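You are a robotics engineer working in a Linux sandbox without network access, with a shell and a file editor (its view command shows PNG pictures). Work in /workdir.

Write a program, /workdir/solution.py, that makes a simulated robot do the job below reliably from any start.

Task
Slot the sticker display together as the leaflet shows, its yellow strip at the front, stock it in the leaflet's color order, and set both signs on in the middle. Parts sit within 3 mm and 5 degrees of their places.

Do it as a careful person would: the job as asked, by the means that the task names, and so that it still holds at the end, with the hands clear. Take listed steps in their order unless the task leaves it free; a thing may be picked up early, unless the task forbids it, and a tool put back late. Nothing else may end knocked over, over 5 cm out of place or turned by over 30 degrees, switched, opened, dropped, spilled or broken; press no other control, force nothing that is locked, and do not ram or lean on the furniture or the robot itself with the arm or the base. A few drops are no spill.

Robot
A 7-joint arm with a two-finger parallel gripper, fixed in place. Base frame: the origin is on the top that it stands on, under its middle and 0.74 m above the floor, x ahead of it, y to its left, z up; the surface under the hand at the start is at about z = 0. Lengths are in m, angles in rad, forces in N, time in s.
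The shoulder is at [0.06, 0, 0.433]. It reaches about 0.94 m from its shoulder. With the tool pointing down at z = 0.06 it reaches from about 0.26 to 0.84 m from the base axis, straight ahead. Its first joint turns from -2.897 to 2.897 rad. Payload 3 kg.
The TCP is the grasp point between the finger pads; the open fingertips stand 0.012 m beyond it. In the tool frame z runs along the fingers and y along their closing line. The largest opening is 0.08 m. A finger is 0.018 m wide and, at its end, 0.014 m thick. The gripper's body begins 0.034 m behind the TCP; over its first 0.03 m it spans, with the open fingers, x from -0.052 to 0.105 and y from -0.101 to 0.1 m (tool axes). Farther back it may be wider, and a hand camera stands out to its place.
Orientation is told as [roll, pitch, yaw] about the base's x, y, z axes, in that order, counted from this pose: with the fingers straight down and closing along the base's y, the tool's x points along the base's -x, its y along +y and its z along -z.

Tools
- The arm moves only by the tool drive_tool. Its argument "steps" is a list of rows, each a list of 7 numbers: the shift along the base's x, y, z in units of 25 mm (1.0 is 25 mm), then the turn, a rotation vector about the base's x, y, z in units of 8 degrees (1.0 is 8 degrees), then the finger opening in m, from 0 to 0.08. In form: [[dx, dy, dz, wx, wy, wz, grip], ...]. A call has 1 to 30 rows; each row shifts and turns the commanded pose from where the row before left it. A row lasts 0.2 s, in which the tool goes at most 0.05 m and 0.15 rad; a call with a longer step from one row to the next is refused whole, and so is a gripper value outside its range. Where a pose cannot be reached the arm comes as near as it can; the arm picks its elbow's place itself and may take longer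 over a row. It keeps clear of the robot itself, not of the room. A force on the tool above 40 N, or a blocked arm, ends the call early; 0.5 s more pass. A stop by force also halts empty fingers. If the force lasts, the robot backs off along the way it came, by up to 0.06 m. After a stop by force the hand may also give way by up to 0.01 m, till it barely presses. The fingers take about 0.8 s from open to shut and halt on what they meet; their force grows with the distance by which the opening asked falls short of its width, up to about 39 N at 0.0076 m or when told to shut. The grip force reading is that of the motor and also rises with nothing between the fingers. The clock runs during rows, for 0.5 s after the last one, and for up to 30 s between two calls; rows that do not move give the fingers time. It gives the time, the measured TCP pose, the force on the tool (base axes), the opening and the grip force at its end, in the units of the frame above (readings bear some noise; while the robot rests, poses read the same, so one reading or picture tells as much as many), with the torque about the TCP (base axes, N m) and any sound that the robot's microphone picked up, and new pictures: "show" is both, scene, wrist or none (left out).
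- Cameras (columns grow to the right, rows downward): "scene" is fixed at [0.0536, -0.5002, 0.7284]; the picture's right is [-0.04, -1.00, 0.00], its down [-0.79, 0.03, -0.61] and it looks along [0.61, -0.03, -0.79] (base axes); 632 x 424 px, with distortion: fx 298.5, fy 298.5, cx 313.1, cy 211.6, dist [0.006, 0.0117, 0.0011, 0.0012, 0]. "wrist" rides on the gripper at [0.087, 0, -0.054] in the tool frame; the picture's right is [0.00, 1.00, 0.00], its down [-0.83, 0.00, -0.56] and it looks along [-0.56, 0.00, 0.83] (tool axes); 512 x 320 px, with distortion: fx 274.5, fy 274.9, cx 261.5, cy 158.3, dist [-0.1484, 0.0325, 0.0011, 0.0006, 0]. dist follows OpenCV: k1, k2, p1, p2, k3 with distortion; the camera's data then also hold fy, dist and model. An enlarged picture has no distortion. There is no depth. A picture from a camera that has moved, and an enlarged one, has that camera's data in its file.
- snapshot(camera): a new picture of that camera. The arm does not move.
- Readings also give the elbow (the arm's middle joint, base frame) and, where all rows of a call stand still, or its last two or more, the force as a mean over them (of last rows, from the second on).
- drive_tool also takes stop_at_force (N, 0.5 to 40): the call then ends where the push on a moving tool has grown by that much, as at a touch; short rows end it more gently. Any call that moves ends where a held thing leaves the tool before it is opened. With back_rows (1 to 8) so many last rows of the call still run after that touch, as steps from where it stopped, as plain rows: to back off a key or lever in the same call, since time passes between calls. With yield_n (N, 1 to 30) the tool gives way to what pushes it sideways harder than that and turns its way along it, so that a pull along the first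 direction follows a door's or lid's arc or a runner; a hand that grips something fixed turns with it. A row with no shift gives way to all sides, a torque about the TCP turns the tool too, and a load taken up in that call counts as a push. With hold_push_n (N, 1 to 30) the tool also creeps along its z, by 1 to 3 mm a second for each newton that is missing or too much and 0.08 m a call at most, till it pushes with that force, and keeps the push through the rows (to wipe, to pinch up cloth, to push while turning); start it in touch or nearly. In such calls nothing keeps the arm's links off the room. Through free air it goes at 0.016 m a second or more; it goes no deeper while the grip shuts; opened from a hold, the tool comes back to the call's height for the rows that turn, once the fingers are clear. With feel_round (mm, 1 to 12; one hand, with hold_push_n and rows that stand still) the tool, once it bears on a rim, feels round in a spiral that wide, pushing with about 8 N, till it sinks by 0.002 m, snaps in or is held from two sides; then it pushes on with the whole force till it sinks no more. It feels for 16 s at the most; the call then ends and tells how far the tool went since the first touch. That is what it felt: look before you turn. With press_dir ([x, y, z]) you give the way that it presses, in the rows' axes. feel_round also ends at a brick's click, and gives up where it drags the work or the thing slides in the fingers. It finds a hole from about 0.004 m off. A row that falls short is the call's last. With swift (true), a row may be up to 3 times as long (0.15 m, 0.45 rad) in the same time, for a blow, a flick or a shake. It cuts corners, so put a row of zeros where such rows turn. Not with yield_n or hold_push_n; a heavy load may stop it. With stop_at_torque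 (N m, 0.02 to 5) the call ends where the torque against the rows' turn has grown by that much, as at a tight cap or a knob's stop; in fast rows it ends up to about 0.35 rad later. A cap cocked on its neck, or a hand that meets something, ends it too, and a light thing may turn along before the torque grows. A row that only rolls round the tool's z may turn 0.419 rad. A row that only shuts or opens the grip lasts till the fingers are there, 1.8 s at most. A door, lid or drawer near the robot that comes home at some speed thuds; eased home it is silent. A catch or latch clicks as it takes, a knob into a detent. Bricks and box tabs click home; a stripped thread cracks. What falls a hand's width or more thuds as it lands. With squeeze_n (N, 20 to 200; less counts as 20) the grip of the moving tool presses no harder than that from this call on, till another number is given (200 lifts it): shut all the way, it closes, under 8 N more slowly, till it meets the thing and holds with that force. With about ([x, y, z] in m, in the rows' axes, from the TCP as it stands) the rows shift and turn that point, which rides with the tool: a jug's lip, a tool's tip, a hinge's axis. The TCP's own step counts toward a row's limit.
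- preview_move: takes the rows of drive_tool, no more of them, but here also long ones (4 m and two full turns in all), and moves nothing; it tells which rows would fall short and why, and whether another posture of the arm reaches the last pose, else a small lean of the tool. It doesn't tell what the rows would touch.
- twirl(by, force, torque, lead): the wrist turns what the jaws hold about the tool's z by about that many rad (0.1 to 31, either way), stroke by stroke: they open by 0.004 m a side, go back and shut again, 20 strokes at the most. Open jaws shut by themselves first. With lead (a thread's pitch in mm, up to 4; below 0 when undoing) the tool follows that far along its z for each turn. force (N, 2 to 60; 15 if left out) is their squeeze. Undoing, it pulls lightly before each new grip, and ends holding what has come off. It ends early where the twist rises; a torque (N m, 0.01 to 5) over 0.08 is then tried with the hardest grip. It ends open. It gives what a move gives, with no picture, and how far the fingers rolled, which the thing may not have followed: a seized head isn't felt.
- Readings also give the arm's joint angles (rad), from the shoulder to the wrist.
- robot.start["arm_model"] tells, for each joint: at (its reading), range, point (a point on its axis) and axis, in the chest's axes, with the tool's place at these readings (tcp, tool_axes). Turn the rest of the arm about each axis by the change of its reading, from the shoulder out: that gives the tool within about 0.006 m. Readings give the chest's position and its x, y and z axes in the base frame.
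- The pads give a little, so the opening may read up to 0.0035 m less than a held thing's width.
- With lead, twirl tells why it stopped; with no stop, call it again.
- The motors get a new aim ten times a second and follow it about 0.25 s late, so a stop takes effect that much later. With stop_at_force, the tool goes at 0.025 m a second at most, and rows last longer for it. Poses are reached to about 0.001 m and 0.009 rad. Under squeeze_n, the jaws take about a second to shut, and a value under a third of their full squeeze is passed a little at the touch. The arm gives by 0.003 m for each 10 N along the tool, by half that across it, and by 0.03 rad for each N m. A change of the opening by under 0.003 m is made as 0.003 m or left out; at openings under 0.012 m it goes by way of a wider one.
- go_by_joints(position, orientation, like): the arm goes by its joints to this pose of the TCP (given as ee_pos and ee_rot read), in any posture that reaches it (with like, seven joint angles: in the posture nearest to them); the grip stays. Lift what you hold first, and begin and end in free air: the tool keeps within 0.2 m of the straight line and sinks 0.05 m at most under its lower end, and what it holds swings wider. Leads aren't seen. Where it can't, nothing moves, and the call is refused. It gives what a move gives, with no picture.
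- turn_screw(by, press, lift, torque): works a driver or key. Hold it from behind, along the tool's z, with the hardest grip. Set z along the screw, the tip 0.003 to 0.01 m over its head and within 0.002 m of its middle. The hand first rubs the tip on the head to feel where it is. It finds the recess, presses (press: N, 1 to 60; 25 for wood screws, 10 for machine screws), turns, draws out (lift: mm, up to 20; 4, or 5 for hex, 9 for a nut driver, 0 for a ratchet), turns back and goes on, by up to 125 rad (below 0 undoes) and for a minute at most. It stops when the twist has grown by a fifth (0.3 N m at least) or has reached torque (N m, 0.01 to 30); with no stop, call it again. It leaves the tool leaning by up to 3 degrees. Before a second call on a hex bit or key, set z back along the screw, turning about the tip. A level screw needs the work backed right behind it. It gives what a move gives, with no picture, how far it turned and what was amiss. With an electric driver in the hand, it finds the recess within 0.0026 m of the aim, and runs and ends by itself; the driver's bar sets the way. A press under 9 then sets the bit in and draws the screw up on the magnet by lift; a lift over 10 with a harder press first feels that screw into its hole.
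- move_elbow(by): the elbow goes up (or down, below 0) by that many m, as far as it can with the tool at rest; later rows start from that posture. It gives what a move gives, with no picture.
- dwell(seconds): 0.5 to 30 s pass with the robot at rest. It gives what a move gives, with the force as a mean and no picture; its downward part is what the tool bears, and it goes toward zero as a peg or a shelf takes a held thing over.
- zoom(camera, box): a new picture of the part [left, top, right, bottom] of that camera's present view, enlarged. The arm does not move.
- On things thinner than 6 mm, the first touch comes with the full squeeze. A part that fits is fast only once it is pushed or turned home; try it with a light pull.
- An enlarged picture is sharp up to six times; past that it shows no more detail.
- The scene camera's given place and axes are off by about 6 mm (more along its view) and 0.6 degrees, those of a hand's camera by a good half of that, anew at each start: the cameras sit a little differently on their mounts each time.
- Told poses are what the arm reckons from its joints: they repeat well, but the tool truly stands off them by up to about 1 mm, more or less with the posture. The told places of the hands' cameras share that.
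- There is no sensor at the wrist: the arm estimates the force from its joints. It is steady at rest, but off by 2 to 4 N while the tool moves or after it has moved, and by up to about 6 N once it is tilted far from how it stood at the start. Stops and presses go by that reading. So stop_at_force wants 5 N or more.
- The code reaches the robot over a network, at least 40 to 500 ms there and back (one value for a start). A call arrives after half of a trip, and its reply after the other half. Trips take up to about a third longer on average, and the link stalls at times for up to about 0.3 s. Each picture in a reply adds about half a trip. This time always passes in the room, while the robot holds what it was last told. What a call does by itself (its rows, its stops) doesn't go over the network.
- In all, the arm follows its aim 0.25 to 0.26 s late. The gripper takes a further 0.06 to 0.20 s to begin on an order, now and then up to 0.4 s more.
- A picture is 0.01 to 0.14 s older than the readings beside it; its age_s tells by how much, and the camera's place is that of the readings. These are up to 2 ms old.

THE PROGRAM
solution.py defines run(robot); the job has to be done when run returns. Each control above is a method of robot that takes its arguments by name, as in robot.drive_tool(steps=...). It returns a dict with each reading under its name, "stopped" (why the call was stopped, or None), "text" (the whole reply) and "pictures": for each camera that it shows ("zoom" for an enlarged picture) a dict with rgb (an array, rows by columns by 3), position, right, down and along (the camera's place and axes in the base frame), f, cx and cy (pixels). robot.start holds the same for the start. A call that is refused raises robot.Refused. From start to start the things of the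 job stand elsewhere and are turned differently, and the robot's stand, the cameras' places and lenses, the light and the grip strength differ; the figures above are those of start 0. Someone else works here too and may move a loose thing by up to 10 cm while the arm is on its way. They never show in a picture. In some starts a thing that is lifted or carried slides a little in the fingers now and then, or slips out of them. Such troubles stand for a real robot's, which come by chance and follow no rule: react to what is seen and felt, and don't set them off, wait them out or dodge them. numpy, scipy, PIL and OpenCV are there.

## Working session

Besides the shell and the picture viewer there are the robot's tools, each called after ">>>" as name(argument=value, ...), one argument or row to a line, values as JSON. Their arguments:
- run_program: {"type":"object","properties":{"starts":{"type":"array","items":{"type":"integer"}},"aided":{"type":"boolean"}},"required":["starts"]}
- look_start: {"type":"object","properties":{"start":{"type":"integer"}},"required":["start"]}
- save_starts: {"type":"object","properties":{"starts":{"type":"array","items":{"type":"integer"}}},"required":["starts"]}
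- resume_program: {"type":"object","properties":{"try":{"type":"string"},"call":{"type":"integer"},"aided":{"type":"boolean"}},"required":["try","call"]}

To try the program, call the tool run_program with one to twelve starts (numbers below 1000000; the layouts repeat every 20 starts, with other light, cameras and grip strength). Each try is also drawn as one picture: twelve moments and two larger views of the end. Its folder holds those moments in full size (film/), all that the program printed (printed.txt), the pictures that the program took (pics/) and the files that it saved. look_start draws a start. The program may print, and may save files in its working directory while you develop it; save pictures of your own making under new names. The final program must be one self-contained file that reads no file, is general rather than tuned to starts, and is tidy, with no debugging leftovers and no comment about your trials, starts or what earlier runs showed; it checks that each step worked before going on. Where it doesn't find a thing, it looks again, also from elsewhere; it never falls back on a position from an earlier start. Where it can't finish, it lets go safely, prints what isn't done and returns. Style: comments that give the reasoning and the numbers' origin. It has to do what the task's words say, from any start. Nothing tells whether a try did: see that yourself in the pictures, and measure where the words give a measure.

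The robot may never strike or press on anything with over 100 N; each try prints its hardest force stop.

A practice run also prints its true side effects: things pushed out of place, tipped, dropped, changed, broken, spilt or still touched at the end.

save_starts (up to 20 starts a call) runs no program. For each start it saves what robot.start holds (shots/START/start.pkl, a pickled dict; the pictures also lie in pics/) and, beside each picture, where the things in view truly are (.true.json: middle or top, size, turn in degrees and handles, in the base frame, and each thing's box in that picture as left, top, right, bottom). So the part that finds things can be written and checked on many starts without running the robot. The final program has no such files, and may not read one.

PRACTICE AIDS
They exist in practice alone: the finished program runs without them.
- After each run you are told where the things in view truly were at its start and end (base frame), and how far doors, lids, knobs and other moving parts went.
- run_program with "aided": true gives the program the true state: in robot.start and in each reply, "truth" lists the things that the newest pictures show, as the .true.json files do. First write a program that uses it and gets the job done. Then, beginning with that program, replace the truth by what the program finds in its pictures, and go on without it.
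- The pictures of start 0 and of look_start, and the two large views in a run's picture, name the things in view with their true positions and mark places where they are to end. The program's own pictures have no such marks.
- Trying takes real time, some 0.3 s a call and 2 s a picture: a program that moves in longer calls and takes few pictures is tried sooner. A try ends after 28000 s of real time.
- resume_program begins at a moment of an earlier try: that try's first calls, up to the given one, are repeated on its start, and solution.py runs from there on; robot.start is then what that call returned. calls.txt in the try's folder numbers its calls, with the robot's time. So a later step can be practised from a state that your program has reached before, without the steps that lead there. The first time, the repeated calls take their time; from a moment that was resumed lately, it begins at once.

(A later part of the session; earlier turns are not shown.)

>>> run_program(
  starts=[0,21,2,15,27,28],
)

```text
start 0: the program ran to its end; ended at 125 s after 37 calls; force stops 0; side effects: none; picture: runs/013_start0/film.png
truly, at the start (base frame, m): low step middle [0.301, -0.219, 0.021], turned -133.0 degrees; high step middle [0.262, -0.191, 0.033], turned 45.0 degrees; stepped side middle [0.38, -0.112, 0.06], turned 45.0 degrees; stepped side middle [0.426, -0.066, 0.06], turned 45.0 degrees; slotted rail middle [0.463, -0.393, 0.02], turned 45.0 degrees; slotted rail middle [0.424, -0.354, 0.02], turned 45.0 degrees; slotted rail middle [0.385, -0.315, 0.02], turned 45.0 degrees; back panel middle [0.346, -0.276, 0.032], turned 45.0 degrees; red sticker box middle [0.717, 0.03, 0.041], turned 77.0 degrees; orange sticker box middle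 [0.675, -0.158, 0.041], turned 10.0 degrees; yellow sticker box middle [0.878, 0.017, 0.041], turned -80.0 degrees; green sticker box middle [0.583, -0.278, 0.041], turned -61.0 degrees; teal sticker box middle [0.865, 0.087, 0.041], turned 26.0 degrees; blue sticker box middle [0.774, -0.063, 0.041], turned -106.0 degrees; purple sticker box middle [0.803, -0.107, 0.041], turned 30.0 degrees; pink sticker box middle [0.643, 0.208, 0.041], turned 85.0 degrees
truly, at the end (base frame, m): low step middle [0.301, -0.219, 0.021], turned -133.0 degrees; high step middle [0.262, -0.191, 0.033], turned 45.0 degrees; stepped side middle [0.38, -0.112, 0.06], turned 45.0 degrees; stepped side middle [0.426, -0.066, 0.06], turned 45.0 degrees; slotted rail middle [0.463, -0.393, 0.02], turned 45.0 degrees; slotted rail middle [0.424, -0.354, 0.02], turned 45.0 degrees; slotted rail middle [0.385, -0.315, 0.02], turned 45.0 degrees; back panel middle [0.346, -0.276, 0.032], turned 45.0 degrees; red sticker box middle [0.717, 0.03, 0.041], turned 77.0 degrees; orange sticker box middle [0.675, -0.158, 0.041], turned 10.0 degrees; yellow sticker box middle [0.878, 0.017, 0.041], turned -80.0 degrees; green sticker box middle [0.583, -0.278, 0.041], turned -61.0 degrees; teal sticker box middle [0.865, 0.087, 0.041], turned 26.0 degrees; blue sticker box middle [0.774, -0.063, 0.041], turned -106.0 degrees; purple sticker box middle [0.803, -0.107, 0.041], turned 30.0 degrees; pink sticker box middle [0.643, 0.208, 0.041], turned 85.0 degrees
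[['red' 'orange' 'yellow']
 ['green' 'teal' 'blue']
 ['purple' 'pink' 'brown']]
[] 448
[ 4.7 -0.  -2.3 -4.5  1.   3.9] [ 0.5557 -0.1313  0.0271]

start 21: the program ran to its end; ended at 115 s after 36 calls; force stops 0; side effects: none; picture: runs/013_start21/film.png
truly, at the start (base frame, m): low step middle [0.375, -0.163, 0.021], turned 45.0 degrees; high step middle [0.332, -0.12, 0.033], turned 45.0 degrees; stepped side middle [0.451, -0.041, 0.06], turned 45.0 degrees; stepped side middle [0.497, 0.005, 0.06], turned 45.0 degrees; slotted rail middle [0.534, -0.322, 0.02], turned 45.0 degrees; slotted rail middle [0.495, -0.283, 0.02], turned 45.0 degrees; slotted rail middle [0.456, -0.244, 0.02], turned 45.0 degrees; back panel middle [0.417, -0.205, 0.032], turned 45.0 degrees; red sticker box middle [0.726, 0.043, 0.041], turned 152.0 degrees; orange sticker box middle [0.841, -0.041, 0.041], turned 56.0 degrees; yellow sticker box middle [0.872, 0.168, 0.041], turned 149.0 degrees; green sticker box middle [0.87, 0.022, 0.041], turned -36.0 degrees; teal sticker box middle [0.91, 0.074, 0.041], turned 28.0 degrees; blue sticker box middle [0.695, 0.115, 0.041], turned 60.0 degrees; purple sticker box middle [0.823, 0.066, 0.041], turned 161.0 degrees; pink sticker box middle [0.779, 0.279, 0.041], turned -162.0 degrees
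truly, at the end (base frame, m): low step middle [0.375, -0.163, 0.021], turned 45.0 degrees; high step middle [0.332, -0.12, 0.033], turned 45.0 degrees; stepped side middle [0.451, -0.041, 0.06], turned 45.0 degrees; stepped side middle [0.497, 0.005, 0.06], turned 45.0 degrees; slotted rail middle [0.534, -0.322, 0.02], turned 45.0 degrees; slotted rail middle [0.495, -0.283, 0.02], turned 45.0 degrees; slotted rail middle [0.456, -0.244, 0.02], turned 45.0 degrees; back panel middle [0.417, -0.205, 0.032], turned 45.0 degrees; red sticker box middle [0.726, 0.043, 0.041], turned 152.0 degrees; orange sticker box middle [0.841, -0.041, 0.041], turned 56.0 degrees; yellow sticker box middle [0.872, 0.168, 0.041], turned 149.0 degrees; green sticker box middle [0.87, 0.022, 0.041], turned -36.0 degrees; teal sticker box middle [0.91, 0.074, 0.041], turned 28.0 degrees; blue sticker box middle [0.695, 0.115, 0.041], turned 60.0 degrees; purple sticker box middle [0.823, 0.066, 0.041], turned 161.0 degrees; pink sticker box middle [0.779, 0.279, 0.041], turned -162.0 degrees
[['red' 'orange' 'yellow']
 ['green' 'teal' 'blue']
 ['purple' 'pink' 'brown']]
[] 448
[ 3.6 -1.  -3.6 -5.9 -2.2  5.3] [ 0.6262 -0.059   0.0263]

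start 2: the program ran to its end; ended at 92 s after 24 calls; force stops 0; side effects: none; picture: runs/013_start2/film.png
truly, at the start (base frame, m): low step middle [0.25, -0.18, 0.021], turned 0.0 degrees; high step middle [0.25, -0.12, 0.033], turned 0.0 degrees; stepped side middle [0.39, -0.148, 0.06], turned 0.0 degrees; stepped side middle [0.455, -0.148, 0.06], turned 0.0 degrees; slotted rail middle [0.25, -0.405, 0.02], turned 0.0 degrees; slotted rail middle [0.25, -0.35, 0.02], turned 0.0 degrees; slotted rail middle [0.25, -0.295, 0.02], turned 0.0 degrees; back panel middle [0.25, -0.24, 0.032], turned 0.0 degrees; red sticker box middle [0.464, -0.398, 0.041], turned 173.0 degrees; orange sticker box middle [0.763, -0.307, 0.041], turned 38.0 degrees; yellow sticker box middle [0.637, -0.438, 0.041], turned 118.0 degrees; green sticker box middle [0.544, -0.411, 0.041], turned 168.0 degrees; teal sticker box middle [0.863, -0.188, 0.041], turned 152.0 degrees; blue sticker box middle [0.674, -0.37, 0.041], turned -143.0 degrees; purple sticker box middle [0.495, -0.129, 0.041], turned 161.0 degrees; pink sticker box middle [0.73, -0.183, 0.041], turned -18.0 degrees
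truly, at the end (base frame, m): low step middle [0.25, -0.18, 0.021], turned 0.0 degrees; high step middle [0.25, -0.12, 0.033], turned 0.0 degrees; stepped side middle [0.39, -0.148, 0.06], turned 0.0 degrees; stepped side middle [0.455, -0.148, 0.06], turned 0.0 degrees; slotted rail middle [0.25, -0.405, 0.02], turned 0.0 degrees; slotted rail middle [0.25, -0.35, 0.02], turned 0.0 degrees; slotted rail middle [0.25, -0.295, 0.02], turned 0.0 degrees; back panel middle [0.25, -0.24, 0.032], turned 0.0 degrees; red sticker box middle [0.464, -0.398, 0.041], turned 173.0 degrees; orange sticker box middle [0.763, -0.307, 0.041], turned 38.0 degrees; yellow sticker box middle [0.637, -0.438, 0.041], turned 118.0 degrees; green sticker box middle [0.544, -0.411, 0.041], turned 168.0 degrees; teal sticker box middle [0.863, -0.188, 0.041], turned 152.0 degrees; blue sticker box middle [0.674, -0.37, 0.041], turned -143.0 degrees; purple sticker box middle [0.495, -0.129, 0.041], turned 161.0 degrees; pink sticker box middle [0.73, -0.183, 0.041], turned -18.0 degrees
[['red' 'orange' 'yellow']
 ['green' 'teal' 'blue']
 ['purple' 'pink' 'brown']]
[] 448
[ 4.3  0.2 -2.2  1.6 -5.   4.2] [ 0.5007 -0.2849  0.0267]

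start 15: the program ran to its end; ended at 88 s after 24 calls; force stops 0; side effects: none; picture: runs/013_start15/film.png
truly, at the start (base frame, m): low step middle [0.269, 0.085, 0.021], turned 45.0 degrees; high step middle [0.226, 0.127, 0.033], turned 45.0 degrees; stepped side middle [0.345, 0.206, 0.06], turned 45.0 degrees; stepped side middle [0.391, 0.252, 0.06], turned 45.0 degrees; slotted rail middle [0.428, -0.074, 0.02], turned 45.0 degrees; slotted rail middle [0.389, -0.035, 0.02], turned 45.0 degrees; slotted rail middle [0.35, 0.003, 0.02], turned 45.0 degrees; back panel middle [0.311, 0.042, 0.032], turned 45.0 degrees; red sticker box middle [0.585, 0.355, 0.041], turned -14.0 degrees; orange sticker box middle [0.677, 0.148, 0.041], turned 97.0 degrees; yellow sticker box middle [0.675, 0.537, 0.041], turned -43.0 degrees; green sticker box middle [0.82, 0.281, 0.041], turned 57.0 degrees; teal sticker box middle [0.512, 0.42, 0.041], turned 32.0 degrees; blue sticker box middle [0.682, 0.247, 0.041], turned 155.0 degrees; purple sticker box middle [0.62, 0.121, 0.041], turned -40.0 degrees; pink sticker box middle [0.743, 0.416, 0.041], turned 148.0 degrees
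truly, at the end (base frame, m): low step middle [0.269, 0.085, 0.021], turned 45.0 degrees; high step middle [0.226, 0.127, 0.033], turned 45.0 degrees; stepped side middle [0.345, 0.206, 0.06], turned 45.0 degrees; stepped side middle [0.391, 0.252, 0.06], turned 45.0 degrees; slotted rail middle [0.428, -0.074, 0.02], turned 45.0 degrees; slotted rail middle [0.389, -0.035, 0.02], turned 45.0 degrees; slotted rail middle [0.35, 0.003, 0.02], turned 45.0 degrees; back panel middle [0.311, 0.042, 0.032], turned 45.0 degrees; red sticker box middle [0.585, 0.355, 0.041], turned -14.0 degrees; orange sticker box middle [0.677, 0.148, 0.041], turned 97.0 degrees; yellow sticker box middle [0.675, 0.537, 0.041], turned -43.0 degrees; green sticker box middle [0.82, 0.281, 0.041], turned 57.0 degrees; teal sticker box middle [0.512, 0.42, 0.041], turned 32.0 degrees; blue sticker box middle [0.682, 0.247, 0.041], turned 155.0 degrees; purple sticker box middle [0.62, 0.121, 0.041], turned -40.0 degrees; pink sticker box middle [0.743, 0.416, 0.041], turned 148.0 degrees
[['red' 'orange' 'yellow']
 ['green' 'teal' 'blue']
 ['purple' 'pink' 'brown']]
[] 448
[ 0.7 -1.7 -1.3 -6.6 -3.1  7. ] [0.5195 0.1871 0.0269]

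start 27: the program ran to its end; ended at 94 s after 24 calls; force stops 0; side effects: none; picture: runs/013_start27/film.png
truly, at the start (base frame, m): low step middle [0.259, -0.146, 0.021], turned 40.0 degrees; high step middle [0.262, -0.049, 0.033], turned 45.0 degrees; stepped side middle [0.38, 0.03, 0.06], turned 45.0 degrees; stepped side middle [0.426, 0.076, 0.06], turned 45.0 degrees; slotted rail middle [0.463, -0.251, 0.02], turned 45.0 degrees; slotted rail middle [0.424, -0.212, 0.02], turned 45.0 degrees; slotted rail middle [0.385, -0.173, 0.02], turned 45.0 degrees; back panel middle [0.346, -0.134, 0.032], turned 45.0 degrees; red sticker box middle [0.802, 0.076, 0.041], turned -59.0 degrees; orange sticker box middle [0.845, 0.336, 0.023], turned 51.0 degrees; yellow sticker box middle [0.75, 0.143, 0.041], turned -163.0 degrees; green sticker box middle [0.719, 0.221, 0.041], turned 133.0 degrees; teal sticker box middle [0.907, 0.179, 0.041], turned 163.0 degrees; blue sticker box middle [0.49, 0.185, 0.041], turned 41.0 degrees; purple sticker box middle [0.624, 0.223, 0.041], turned 18.0 degrees; pink sticker box middle [0.764, 0.023, 0.041], turned -68.0 degrees
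truly, at the end (base frame, m): low step middle [0.259, -0.146, 0.021], turned 40.0 degrees; high step middle [0.262, -0.049, 0.033], turned 45.0 degrees; stepped side middle [0.38, 0.03, 0.06], turned 45.0 degrees; stepped side middle [0.426, 0.076, 0.06], turned 45.0 degrees; slotted rail middle [0.463, -0.251, 0.02], turned 45.0 degrees; slotted rail middle [0.424, -0.212, 0.02], turned 45.0 degrees; slotted rail middle [0.385, -0.173, 0.02], turned 45.0 degrees; back panel middle [0.346, -0.134, 0.032], turned 45.0 degrees; red sticker box middle [0.802, 0.076, 0.041], turned -59.0 degrees; orange sticker box middle [0.845, 0.336, 0.023], turned 51.0 degrees; yellow sticker box middle [0.75, 0.143, 0.041], turned -163.0 degrees; green sticker box middle [0.719, 0.221, 0.041], turned 133.0 degrees; teal sticker box middle [0.907, 0.179, 0.041], turned 163.0 degrees; blue sticker box middle [0.49, 0.185, 0.041], turned 41.0 degrees; purple sticker box middle [0.624, 0.223, 0.041], turned 18.0 degrees; pink sticker box middle [0.764, 0.023, 0.041], turned -68.0 degrees
[['red' 'orange' 'yellow']
 ['green' 'teal' 'blue']
 ['purple' 'pink' 'brown']]
[] 448
[ 6.3 -0.   4.5  4.  -4.7 -0.8] [0.5548 0.0101 0.027 ]

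start 28: the program ran to its end; ended at 95 s after 25 calls; force stops 0; side effects: none; picture: runs/013_start28/film.png
truly, at the start (base frame, m): low step middle [0.304, -0.233, 0.021], turned 45.0 degrees; high step middle [0.262, -0.191, 0.033], turned 45.0 degrees; stepped side middle [0.38, -0.112, 0.06], turned 45.0 degrees; stepped side middle [0.426, -0.066, 0.06], turned 45.0 degrees; slotted rail middle [0.463, -0.393, 0.02], turned 45.0 degrees; slotted rail middle [0.424, -0.354, 0.02], turned 45.0 degrees; slotted rail middle [0.385, -0.315, 0.02], turned 45.0 degrees; back panel middle [0.346, -0.276, 0.032], turned 45.0 degrees; red sticker box middle [0.674, -0.166, 0.041], turned -105.0 degrees; orange sticker box middle [0.536, 0.01, 0.041], turned 137.0 degrees; yellow sticker box middle [0.611, 0.065, 0.041], turned -78.0 degrees; green sticker box middle [0.539, 0.065, 0.041], turned -45.0 degrees; teal sticker box middle [0.887, -0.013, 0.041], turned -34.0 degrees; blue sticker box middle [0.716, -0.189, 0.041], turned 46.0 degrees; purple sticker box middle [0.757, 0.136, 0.041], turned -137.0 degrees; pink sticker box middle [0.791, -0.045, 0.041], turned -170.0 degrees
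truly, at the end (base frame, m): low step middle [0.304, -0.233, 0.021], turned 45.0 degrees; high step middle [0.262, -0.191, 0.033], turned 45.0 degrees; stepped side middle [0.38, -0.112, 0.06], turned 45.0 degrees; stepped side middle [0.426, -0.066, 0.06], turned 45.0 degrees; slotted rail middle [0.463, -0.393, 0.02], turned 45.0 degrees; slotted rail middle [0.424, -0.354, 0.02], turned 45.0 degrees; slotted rail middle [0.385, -0.315, 0.02], turned 45.0 degrees; back panel middle [0.346, -0.276, 0.032], turned 45.0 degrees; red sticker box middle [0.674, -0.166, 0.041], turned -105.0 degrees; orange sticker box middle [0.536, 0.01, 0.041], turned 137.0 degrees; yellow sticker box middle [0.611, 0.065, 0.041], turned -78.0 degrees; green sticker box middle [0.539, 0.065, 0.041], turned -45.0 degrees; teal sticker box middle [0.887, -0.013, 0.041], turned -34.0 degrees; blue sticker box middle [0.716, -0.189, 0.041], turned 46.0 degrees; purple sticker box middle [0.757, 0.136, 0.041], turned -137.0 degrees; pink sticker box middle [0.791, -0.045, 0.041], turned -170.0 degrees
[['red' 'orange' 'yellow']
 ['green' 'teal' 'blue']
 ['purple' 'pink' 'brown']]
[] 448
[-0.1  0.7 -2.7 -1.5 -1.8  3.7] [ 0.5556 -0.1319  0.0273]
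```

```bash
cd /workdir; ls; ls dev runs | head -60; wc src/*.py; cat src/10_geometry.py src/20_kit.py
```

```text
dev
pics
runs
shots
solution.py
src
start0
v
dev:
dims.py
ex1.py
ex2.py
ex3.py
geom_old.py
lib0.py
mont.py
util.py
vis.py

runs:
002_start1
003_start2
004_start2
005_start11
006_start2
007_start2
008_start0
009_start15
009_start2
010_start15
010_start21
010_start27
010_start28
010_start30
010_start31
010_start33
010_start37
011_start15
012_start2
013_start0
013_start15
013_start2
013_start21
013_start27
013_start28
  251  1367 10604 src/10_geometry.py
   97   646  4367 src/20_kit.py
  326  2410 18355 src/30_vision.py
  169  1002  7919 src/40_arm.py
   94   794  5245 src/45_parts.py
  257  1587 13739 src/50_bench.py
   16    70   792 src/60_job.py
 1210  7876 61021 total
import collections
import functools
import itertools

import cv2
import numpy as np
from scipy.optimize import linear_sum_assignment
from scipy.spatial import ConvexHull
from scipy.spatial.transform import Rotation

MM = 0.001
DEG = np.pi / 180
EX, EY, EZ = np.eye(3)


# ----------------------------------------------------------------------------
# Frames: 4 x 4 matrices, metres
# ----------------------------------------------------------------------------

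def frame(origin=(0, 0, 0), axes=None):
    T = np.eye(4)
    T[:3, 3] = origin
    if axes is not None:
        T[:3, :3] = axes
    return T


def shift(x=0.0, y=0.0, z=0.0):
    return frame((x, y, z))


def turn(axis, angle):
    return frame(axes=Rotation.from_rotvec(np.asarray(axis, float) * angle).as_matrix())


def twist(six):
    """The frame for a shift (three numbers) and a rotation vector (three more); or many at once."""
    six = np.array(six, float)
    T = np.zeros(six.shape[:-1] + (4, 4))
    T[..., :3, :3] = Rotation.from_rotvec(six[..., 3:].reshape(-1, 3)).as_matrix().reshape(T[..., :3, :3].shape)
    T[..., :3, 3], T[..., 3, 3] = six[..., :3], 1
    return T


def untwist(T):
    return np.r_[T[:3, 3], Rotation.from_matrix(T[:3, :3]).as_rotvec()]


def inverse(T):
    return frame(-T[:3, :3].T @ T[:3, 3], T[:3, :3].T)


def apply(T, points):
    return np.asarray(points, float) @ T[:3, :3].T + T[:3, 3]


def unit(v):
    v = np.asarray(v, float)
    return v / np.maximum(np.linalg.norm(v, axis=-1, keepdims=True), 1e-12)


def heading(v):
    return np.arctan2(v[1], v[0])


def apart(A, B):
    """Distance and angle between two frames."""
    six = untwist(inverse(A) @ B)
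    return np.linalg.norm(six[:3]), np.linalg.norm(six[3:])


def between(A, B, share):
    """The frame that share of the way from A to B, on a straight line and the short way round."""
    spin = Rotation.from_matrix(B[:3, :3] @ A[:3, :3].T).as_rotvec()
    return frame(A[:3, 3] + share * (B[:3, 3] - A[:3, 3]),
                 Rotation.from_rotvec(share * spin).as_matrix() @ A[:3, :3])


def corners_of(low, high):
    return np.array(list(itertools.product(*zip(low, high))), float)


def scatter(count, dimensions):
    """Evenly spread points in the unit square or cube (an additive recurrence: no grid, no clumps)."""
    root = 2.0
    for _ in range(20):
        root = (1 + root) ** (1 / (dimensions + 1))
    return (0.5 + np.outer(np.arange(count), root ** -np.arange(1, dimensions + 1.0))) % 1


class Shape:
    """A rigid thing in its own frame, built in millimetres and kept in metres.

    It has four descriptions: points along its edges and coloured specks on its faces (both
    are matched with pictures), convex solids (they hide what is behind them) and points on
    its skin (for clearances).
    """

    def __init__(self, colour, speck_area=4.0):
        self.colour = colour
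        self.speck_area = speck_area
        self.edge_step = 0.4 * speck_area ** 0.5
        # One row per edge point: place, direction, the normals of the two faces that meet
        # there, and the way to the brighter side where that is known.
        self.edges = np.zeros((0, 5, 3))
        self.specks = np.zeros((0, 2, 3))     # place and normal
        self.paints = np.zeros(0, "U8")       # each speck's colour
        self.solids = []
        self.skin = np.zeros((0, 3))
        self.vertices = np.zeros((0, 3))

    def edge(self, a, b, normal, other, bright=(0, 0, 0)):
        count = max(1, int(np.linalg.norm(b - a) / self.edge_step))
        rows = np.empty((count, 5, 3))
        rows[:, 0] = (a + np.outer((np.arange(count) + 0.5) / count, b - a)) * MM
        rows[:, 1:] = [unit(b - a), normal, other, bright]
        self.edges = np.concatenate([self.edges, rows])

    @staticmethod
    def within(outline, normal, points):
        flat = np.delete(np.eye(3), np.argmax(abs(normal)), axis=1)
        polygon = (outline @ flat).astype(np.float32)
        return np.array([cv2.pointPolygonTest(polygon, tuple(p), False) >= 0 for p in points @ flat], bool)

    def face(self, outline, normal):
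        outline = np.array(outline)
        u = unit(outline[1] - outline[0]) if len(outline) == 4 else np.eye(3)[np.argmin(abs(normal))]
        axes = np.array([u, np.cross(normal, u)])
        flat = (outline - outline[0]) @ axes.T
        size = np.ptp(flat, axis=0)
        points = outline[0] + (flat.min(0) + size * scatter(round(size.prod() / self.speck_area), 2)) @ axes
        points = points[self.within(outline, normal, points)]
        rows = np.stack([points * MM, np.tile(normal, (len(points), 1))], 1)
        self.specks = np.concatenate([self.specks, rows])
        self.paints = np.append(self.paints, [self.colour] * len(points))

    def solid(self, vertices):
        vertices, step = np.array(vertices, float), 2 * self.speck_area ** 0.5
        hull = ConvexHull(vertices)
        self.solids.append(np.unique(np.round(hull.equations, 6), axis=0) * [1, 1, 1, MM])
        self.vertices = np.concatenate([self.vertices, vertices * MM])
        points = [self.skin / MM, vertices]
        for triangle in vertices[hull.simplices]:
            a, b, c = min(itertools.permutations(triangle), key=lambda t: np.linalg.norm(t[2] - t[1]))
            for s in np.linspace(0, 1, int(np.linalg.norm(b - a) / step) + 2):
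                p, q = a + s * (b - a), a + s * (c - a)
                points.append(np.linspace(p, q, int(np.linalg.norm(q - p) / step) + 2))
        points = np.concatenate(points)
        _, first = np.unique(np.round(points / (0.7 * step)), axis=0, return_index=True)
        self.skin = np.concatenate([points[first], vertices]) * MM
        return self

    def prism(self, outline, low, high, axis):
        """Edges and faces of an anticlockwise outline drawn out along x (0), y (1) or z (2)."""
        u, v = np.delete(np.eye(3), axis, axis=0)
        w = np.eye(3)[axis]
        points = [a * u + b * v for a, b in outline]
        steps = [np.subtract(q, p) for p, q in zip(outline, outline[1:] + outline[:1])]
        normals = [unit(d[1] * u - d[0] * v) for d in steps]
        for i, p in enumerate(points):
            q = points[(i + 1) % len(points)]
            self.face([p + low * w, q + low * w, q + high * w, p + high * w], normals[i])
            self.edge(p + low * w, q + low * w, normals[i], -w)
            self.edge(p + high * w, q + high * w, normals[i], w)
            if normals[i] @ normals[i - 1] < 0.9:
                self.edge(p + low * w, p + high * w, normals[i], normals[i - 1])
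        self.face([p + low * w for p in points], -w)
        self.face([p + high * w for p in points], w)
        return self

    def block(self, low, high):
        (x0, y0, z0), (x1, y1, z1) = low, high
        return self.prism([(x0, y0), (x1, y0), (x1, y1), (x0, y1)], z0, z1, 2).solid(corners_of(low, high))

    def plate(self, lower, upper, thickness):
        """A sheet in the x-z plane between two profiles, both given from left to right."""
        self.prism(lower + upper[::-1], -thickness / 2, thickness / 2, 1)
        cuts = sorted({x for x, _ in lower + upper})
        for x0, x1 in zip(cuts, cuts[1:]):
            self.solid([(x, y, np.interp(x + nudge, *zip(*profile)))
                        for x, nudge in ((x0, 1e-6), (x1, -1e-6)) for profile in (lower, upper)
                        for y in (-thickness / 2, thickness / 2)])
        return self

    def mark(self, outline, normal, colour, brightness=0):
        """Print or a hole on a face. No colour: any will do. Its rim counts as an edge where the
        inside is known to be brighter (1) or darker (-1) than the outside."""
        outline = np.array(outline, float)
        on = np.nonzero((self.specks[:, 1] @ normal > 0.9)
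                        & (abs((self.specks[:, 0] / MM - outline[0]) @ normal) < 0.5))[0]
        self.paints[on[self.within(outline, normal, self.specks[on, 0] / MM)]] = colour
        for a, b in zip(outline, np.roll(outline, -1, axis=0)) if brightness else ():
            inward = np.cross(normal, unit(b - a))
            self.edge(a, b, normal, normal, brightness * inward * np.sign(inward @ (outline.mean(0) - a)))
        return self

    def colours(self):
        return [self.colour] + sorted(set(self.paints) - {self.colour, ""})

    def probes(self):
        return Probes(self)

    def corners(self):
        return corners_of(self.vertices.min(0), self.vertices.max(0))

    @property
    def size(self):
        return np.ptp(self.vertices, axis=0)

    @property
    def middle(self):
        return self.corners.mean(0)


class Probes:
    """Places at which a picture is asked about a shape: the specks, which should show their
    colour, and a halo 2 mm outside the edges, which should not where an edge is the outline."""

    def __init__(self, shape):
        specks, paints = shape.specks[shape.paints != ""], shape.paints[shape.paints != ""]
        halo = shape.edges[:, 0] + 2 * MM * unit(shape.edges[:, 2] + shape.edges[:, 3])
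        hull = ConvexHull(shape.vertices).equations
        outer = ((halo @ hull[:, :3].T + hull[:, 3]).max(1) > MM) & ~shape.edges[:, 4].any(1)
        self.place = np.r_[specks[:, 0], halo[outer]].astype(np.float32)
        self.normals = [np.r_[specks[:, 1], shape.edges[outer, k]].astype(np.float32) for k in (2, 3)]
        self.paint = np.r_[[shape.colours.index(paint) for paint in paints], [0] * outer.sum()]
        self.sign = np.r_[[1] * len(specks), [-1] * outer.sum()].astype(np.float32)
        # The halo counts as a band 3 mm wide.
        self.area = np.where(self.sign > 0, shape.speck_area, 3 * shape.edge_step).astype(np.float32) * MM ** 2

    def cover(self, eyes, pick=slice(None)):
        """The area that each probe stands for, as seen from each eye."""
        place = self.place[pick]
        first, second = (eyes @ n[pick].T - (place * n[pick]).sum(1) for n in self.normals)
        distance = np.sqrt((eyes ** 2).sum(1)[:, None] - 2 * eyes @ place.T + (place ** 2).sum(1))
        return self.area[pick] * np.where(self.sign[pick] > 0, np.maximum(first, 0) / distance, first * second < 0)


def oblong(centre, length, width, u=EX, v=EY):
    return [np.array(centre) + i * length / 2 * u + j * width / 2 * v
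            for i, j in ((-1, -1), (1, -1), (1, 1), (-1, 1))]


def circle(centre, radius, u=EX, v=EY, count=20):
    return [np.array(centre) + radius * (np.cos(a) * u + np.sin(a) * v)
            for a in np.arange(count) * 2 * np.pi / count]


# ----------------------------------------------------------------------------
# The kit. All sizes (mm) were measured in enlarged pictures of its parts.
# A part's frame sits under its middle, x along it, z up. The display's frame sits on the
# middle of the base's top, x to the right and y to the back as seen from the yellow strip.
# ----------------------------------------------------------------------------

BOX_COLOURS = ("red", "orange", "yellow", "green", "teal", "blue", "purple", "pink", "brown")
BASE_HEIGHT = 18
SIDE_X = 74.55                                # the two slots
SLOT_DEPTH = 8
PEG_Y = (-2.5, 22.0)                          # low step, high step
PEG_HEIGHT = 10
RAIL_Y = (-36.75, -12.25, 12.25, 36.75)       # the sides' notches; the last takes the back panel
RISE = 24                                     # from one tier to the next
BOX_PITCH = 47


def base_shape():
    shape = Shape("wood", 9.0).block((-100, -68, -BASE_HEIGHT), (100, 68, 0))
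    for x in (-SIDE_X, SIDE_X):
        shape.mark(oblong((x, 0, 0), 7.3, 101.1), EZ, "", -1)
    shape.mark(oblong((0, -59.55, 0.4), 150.1, 10.9), EZ, "", -1)
    return shape.mark(oblong((0, -59.55, 0.4), 146.9, 7.8), EZ, "yellow", 1)


def step_shape(height):
    shape = Shape("wood").block((-70.75, -11.85, 0), (70.75, 11.85, height))
    for x in (-45, 45):
        shape.mark(circle((x, 0, 0), 3.5), -EZ, "", -1).mark(circle((x, 0, height), 3.5), EZ, "", -1)
    return shape


def side_shape():
    upper = []
    for tier, x in enumerate(RAIL_Y):
        top, floor = 30 + RISE * tier, 19 + RISE * tier if tier < 3 else 79
        upper += [(x - 8, top)] if tier else [(-50, top - 3), (-47, top)]
        upper += [(x - 4.4, top), (x - 2.9, top - 1.5), (x - 2.9, floor), (x + 2.9, floor), (x + 2.9, top - 1.5)]
    upper += [(x + 4.4, top), (47, top), (50, top - 3)]
    return Shape("mint").plate([(-50, 2), (-48, 0), (48, 0), (50, 2)], upper, 6)


def rail_shape(height):
    half = [(69.6, 0), (71.1, 1.5), (71.1, height / 2), (77.9, height / 2), (77.9, 1.5), (79.4, 0),
            (86.5, 0), (89.5, 3)]
    upper = [(-89.5, height - 3), (-86.5, height), (86.5, height), (89.5, height - 3)]
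    return Shape("white").plate([(-x, z) for x, z in half[::-1]] + half, upper, 5)


def box_shape(colour):
    shape = Shape(colour).block((-23, -8.5, 0), (23, 8.5, 64))
    for normal in (EY, -EY):
        # The white ring lies nearer the top, so it tells which end is up.
        shape.mark(circle(8.5 * normal + 41 * EZ, 17.5, EX, EZ), normal, "white", 1)
        shape.mark(circle(8.5 * normal + 41 * EZ, 11.5, EX, EZ), normal, "")
        shape.mark(oblong(8.5 * normal + 12 * EZ, 38, 8, EX, EZ), normal, "")
    return shape


def sign_shape(colour, leg, width, height, picture):
    """A board 3 mm thick on a forked foot."""
    shape = Shape(colour, width / 36).block((-width / 2, -1.5, leg + 3), (width / 2, 1.5, height))
    shape.prism([(-4.1, 0), (-2.9, 0), (-2.9, leg), (2.9, leg), (2.9, 0), (4.1, 0), (4.1, leg + 3), (-4.1, leg + 3)],
                -15, 15, 0)
    for y0, y1, z0 in ((-4.1, -2.9, 0), (2.9, 4.1, 0), (-2.9, 2.9, leg)):
        shape.solid(corners_of((-15, y0, z0), (15, y1, leg + 3)))
    for normal in (EY, -EY):
        shape.mark(oblong(1.5 * normal + picture[0] * EZ, *picture[1:], EX, EZ), normal, "")
    return shape


PLAN_MIDDLE = np.array([151, 0, 44.7])    # the leaflet's view from above: where it is, and its scale
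PLAN_SCALE = 0.45


def leaflet_shape():
    """An A3 sheet, with twelve drawings in three rows; it is read from its -y side."""
    shape = Shape("white", 36.0).block((-210, 0, 0), (210, 3, 297))
    for x, z in itertools.product((-151, -50, 50, 151), (45, 131, 217)):
        shape.mark(oblong((x, 0, z), 70, 54, EX, EZ), -EY, "")
    shape.mark(oblong(PLAN_MIDDLE, 200 * PLAN_SCALE, 136 * PLAN_SCALE, EX, EZ), -EY, "wood", -1)
    return shape.mark(oblong(PLAN_MIDDLE, 179 * PLAN_SCALE, 84 * PLAN_SCALE, EX, EZ), -EY, "")


def mat_shape():
    return Shape("mat", 100.0).block((-380, -180, -1), (380, 180, 0))


def table_shape():
    """The wood round the mat, in the mat's frame."""
    shape = Shape("wood", 1e5)
    for side in (-1, 1):
        shape.solid(corners_of((side * 378, -2000, -2), (side * 2000, 2000, -1)))
        shape.solid(corners_of((-2000, side * 178, -2), (2000, side * 2000, -1)))
    return shape
```

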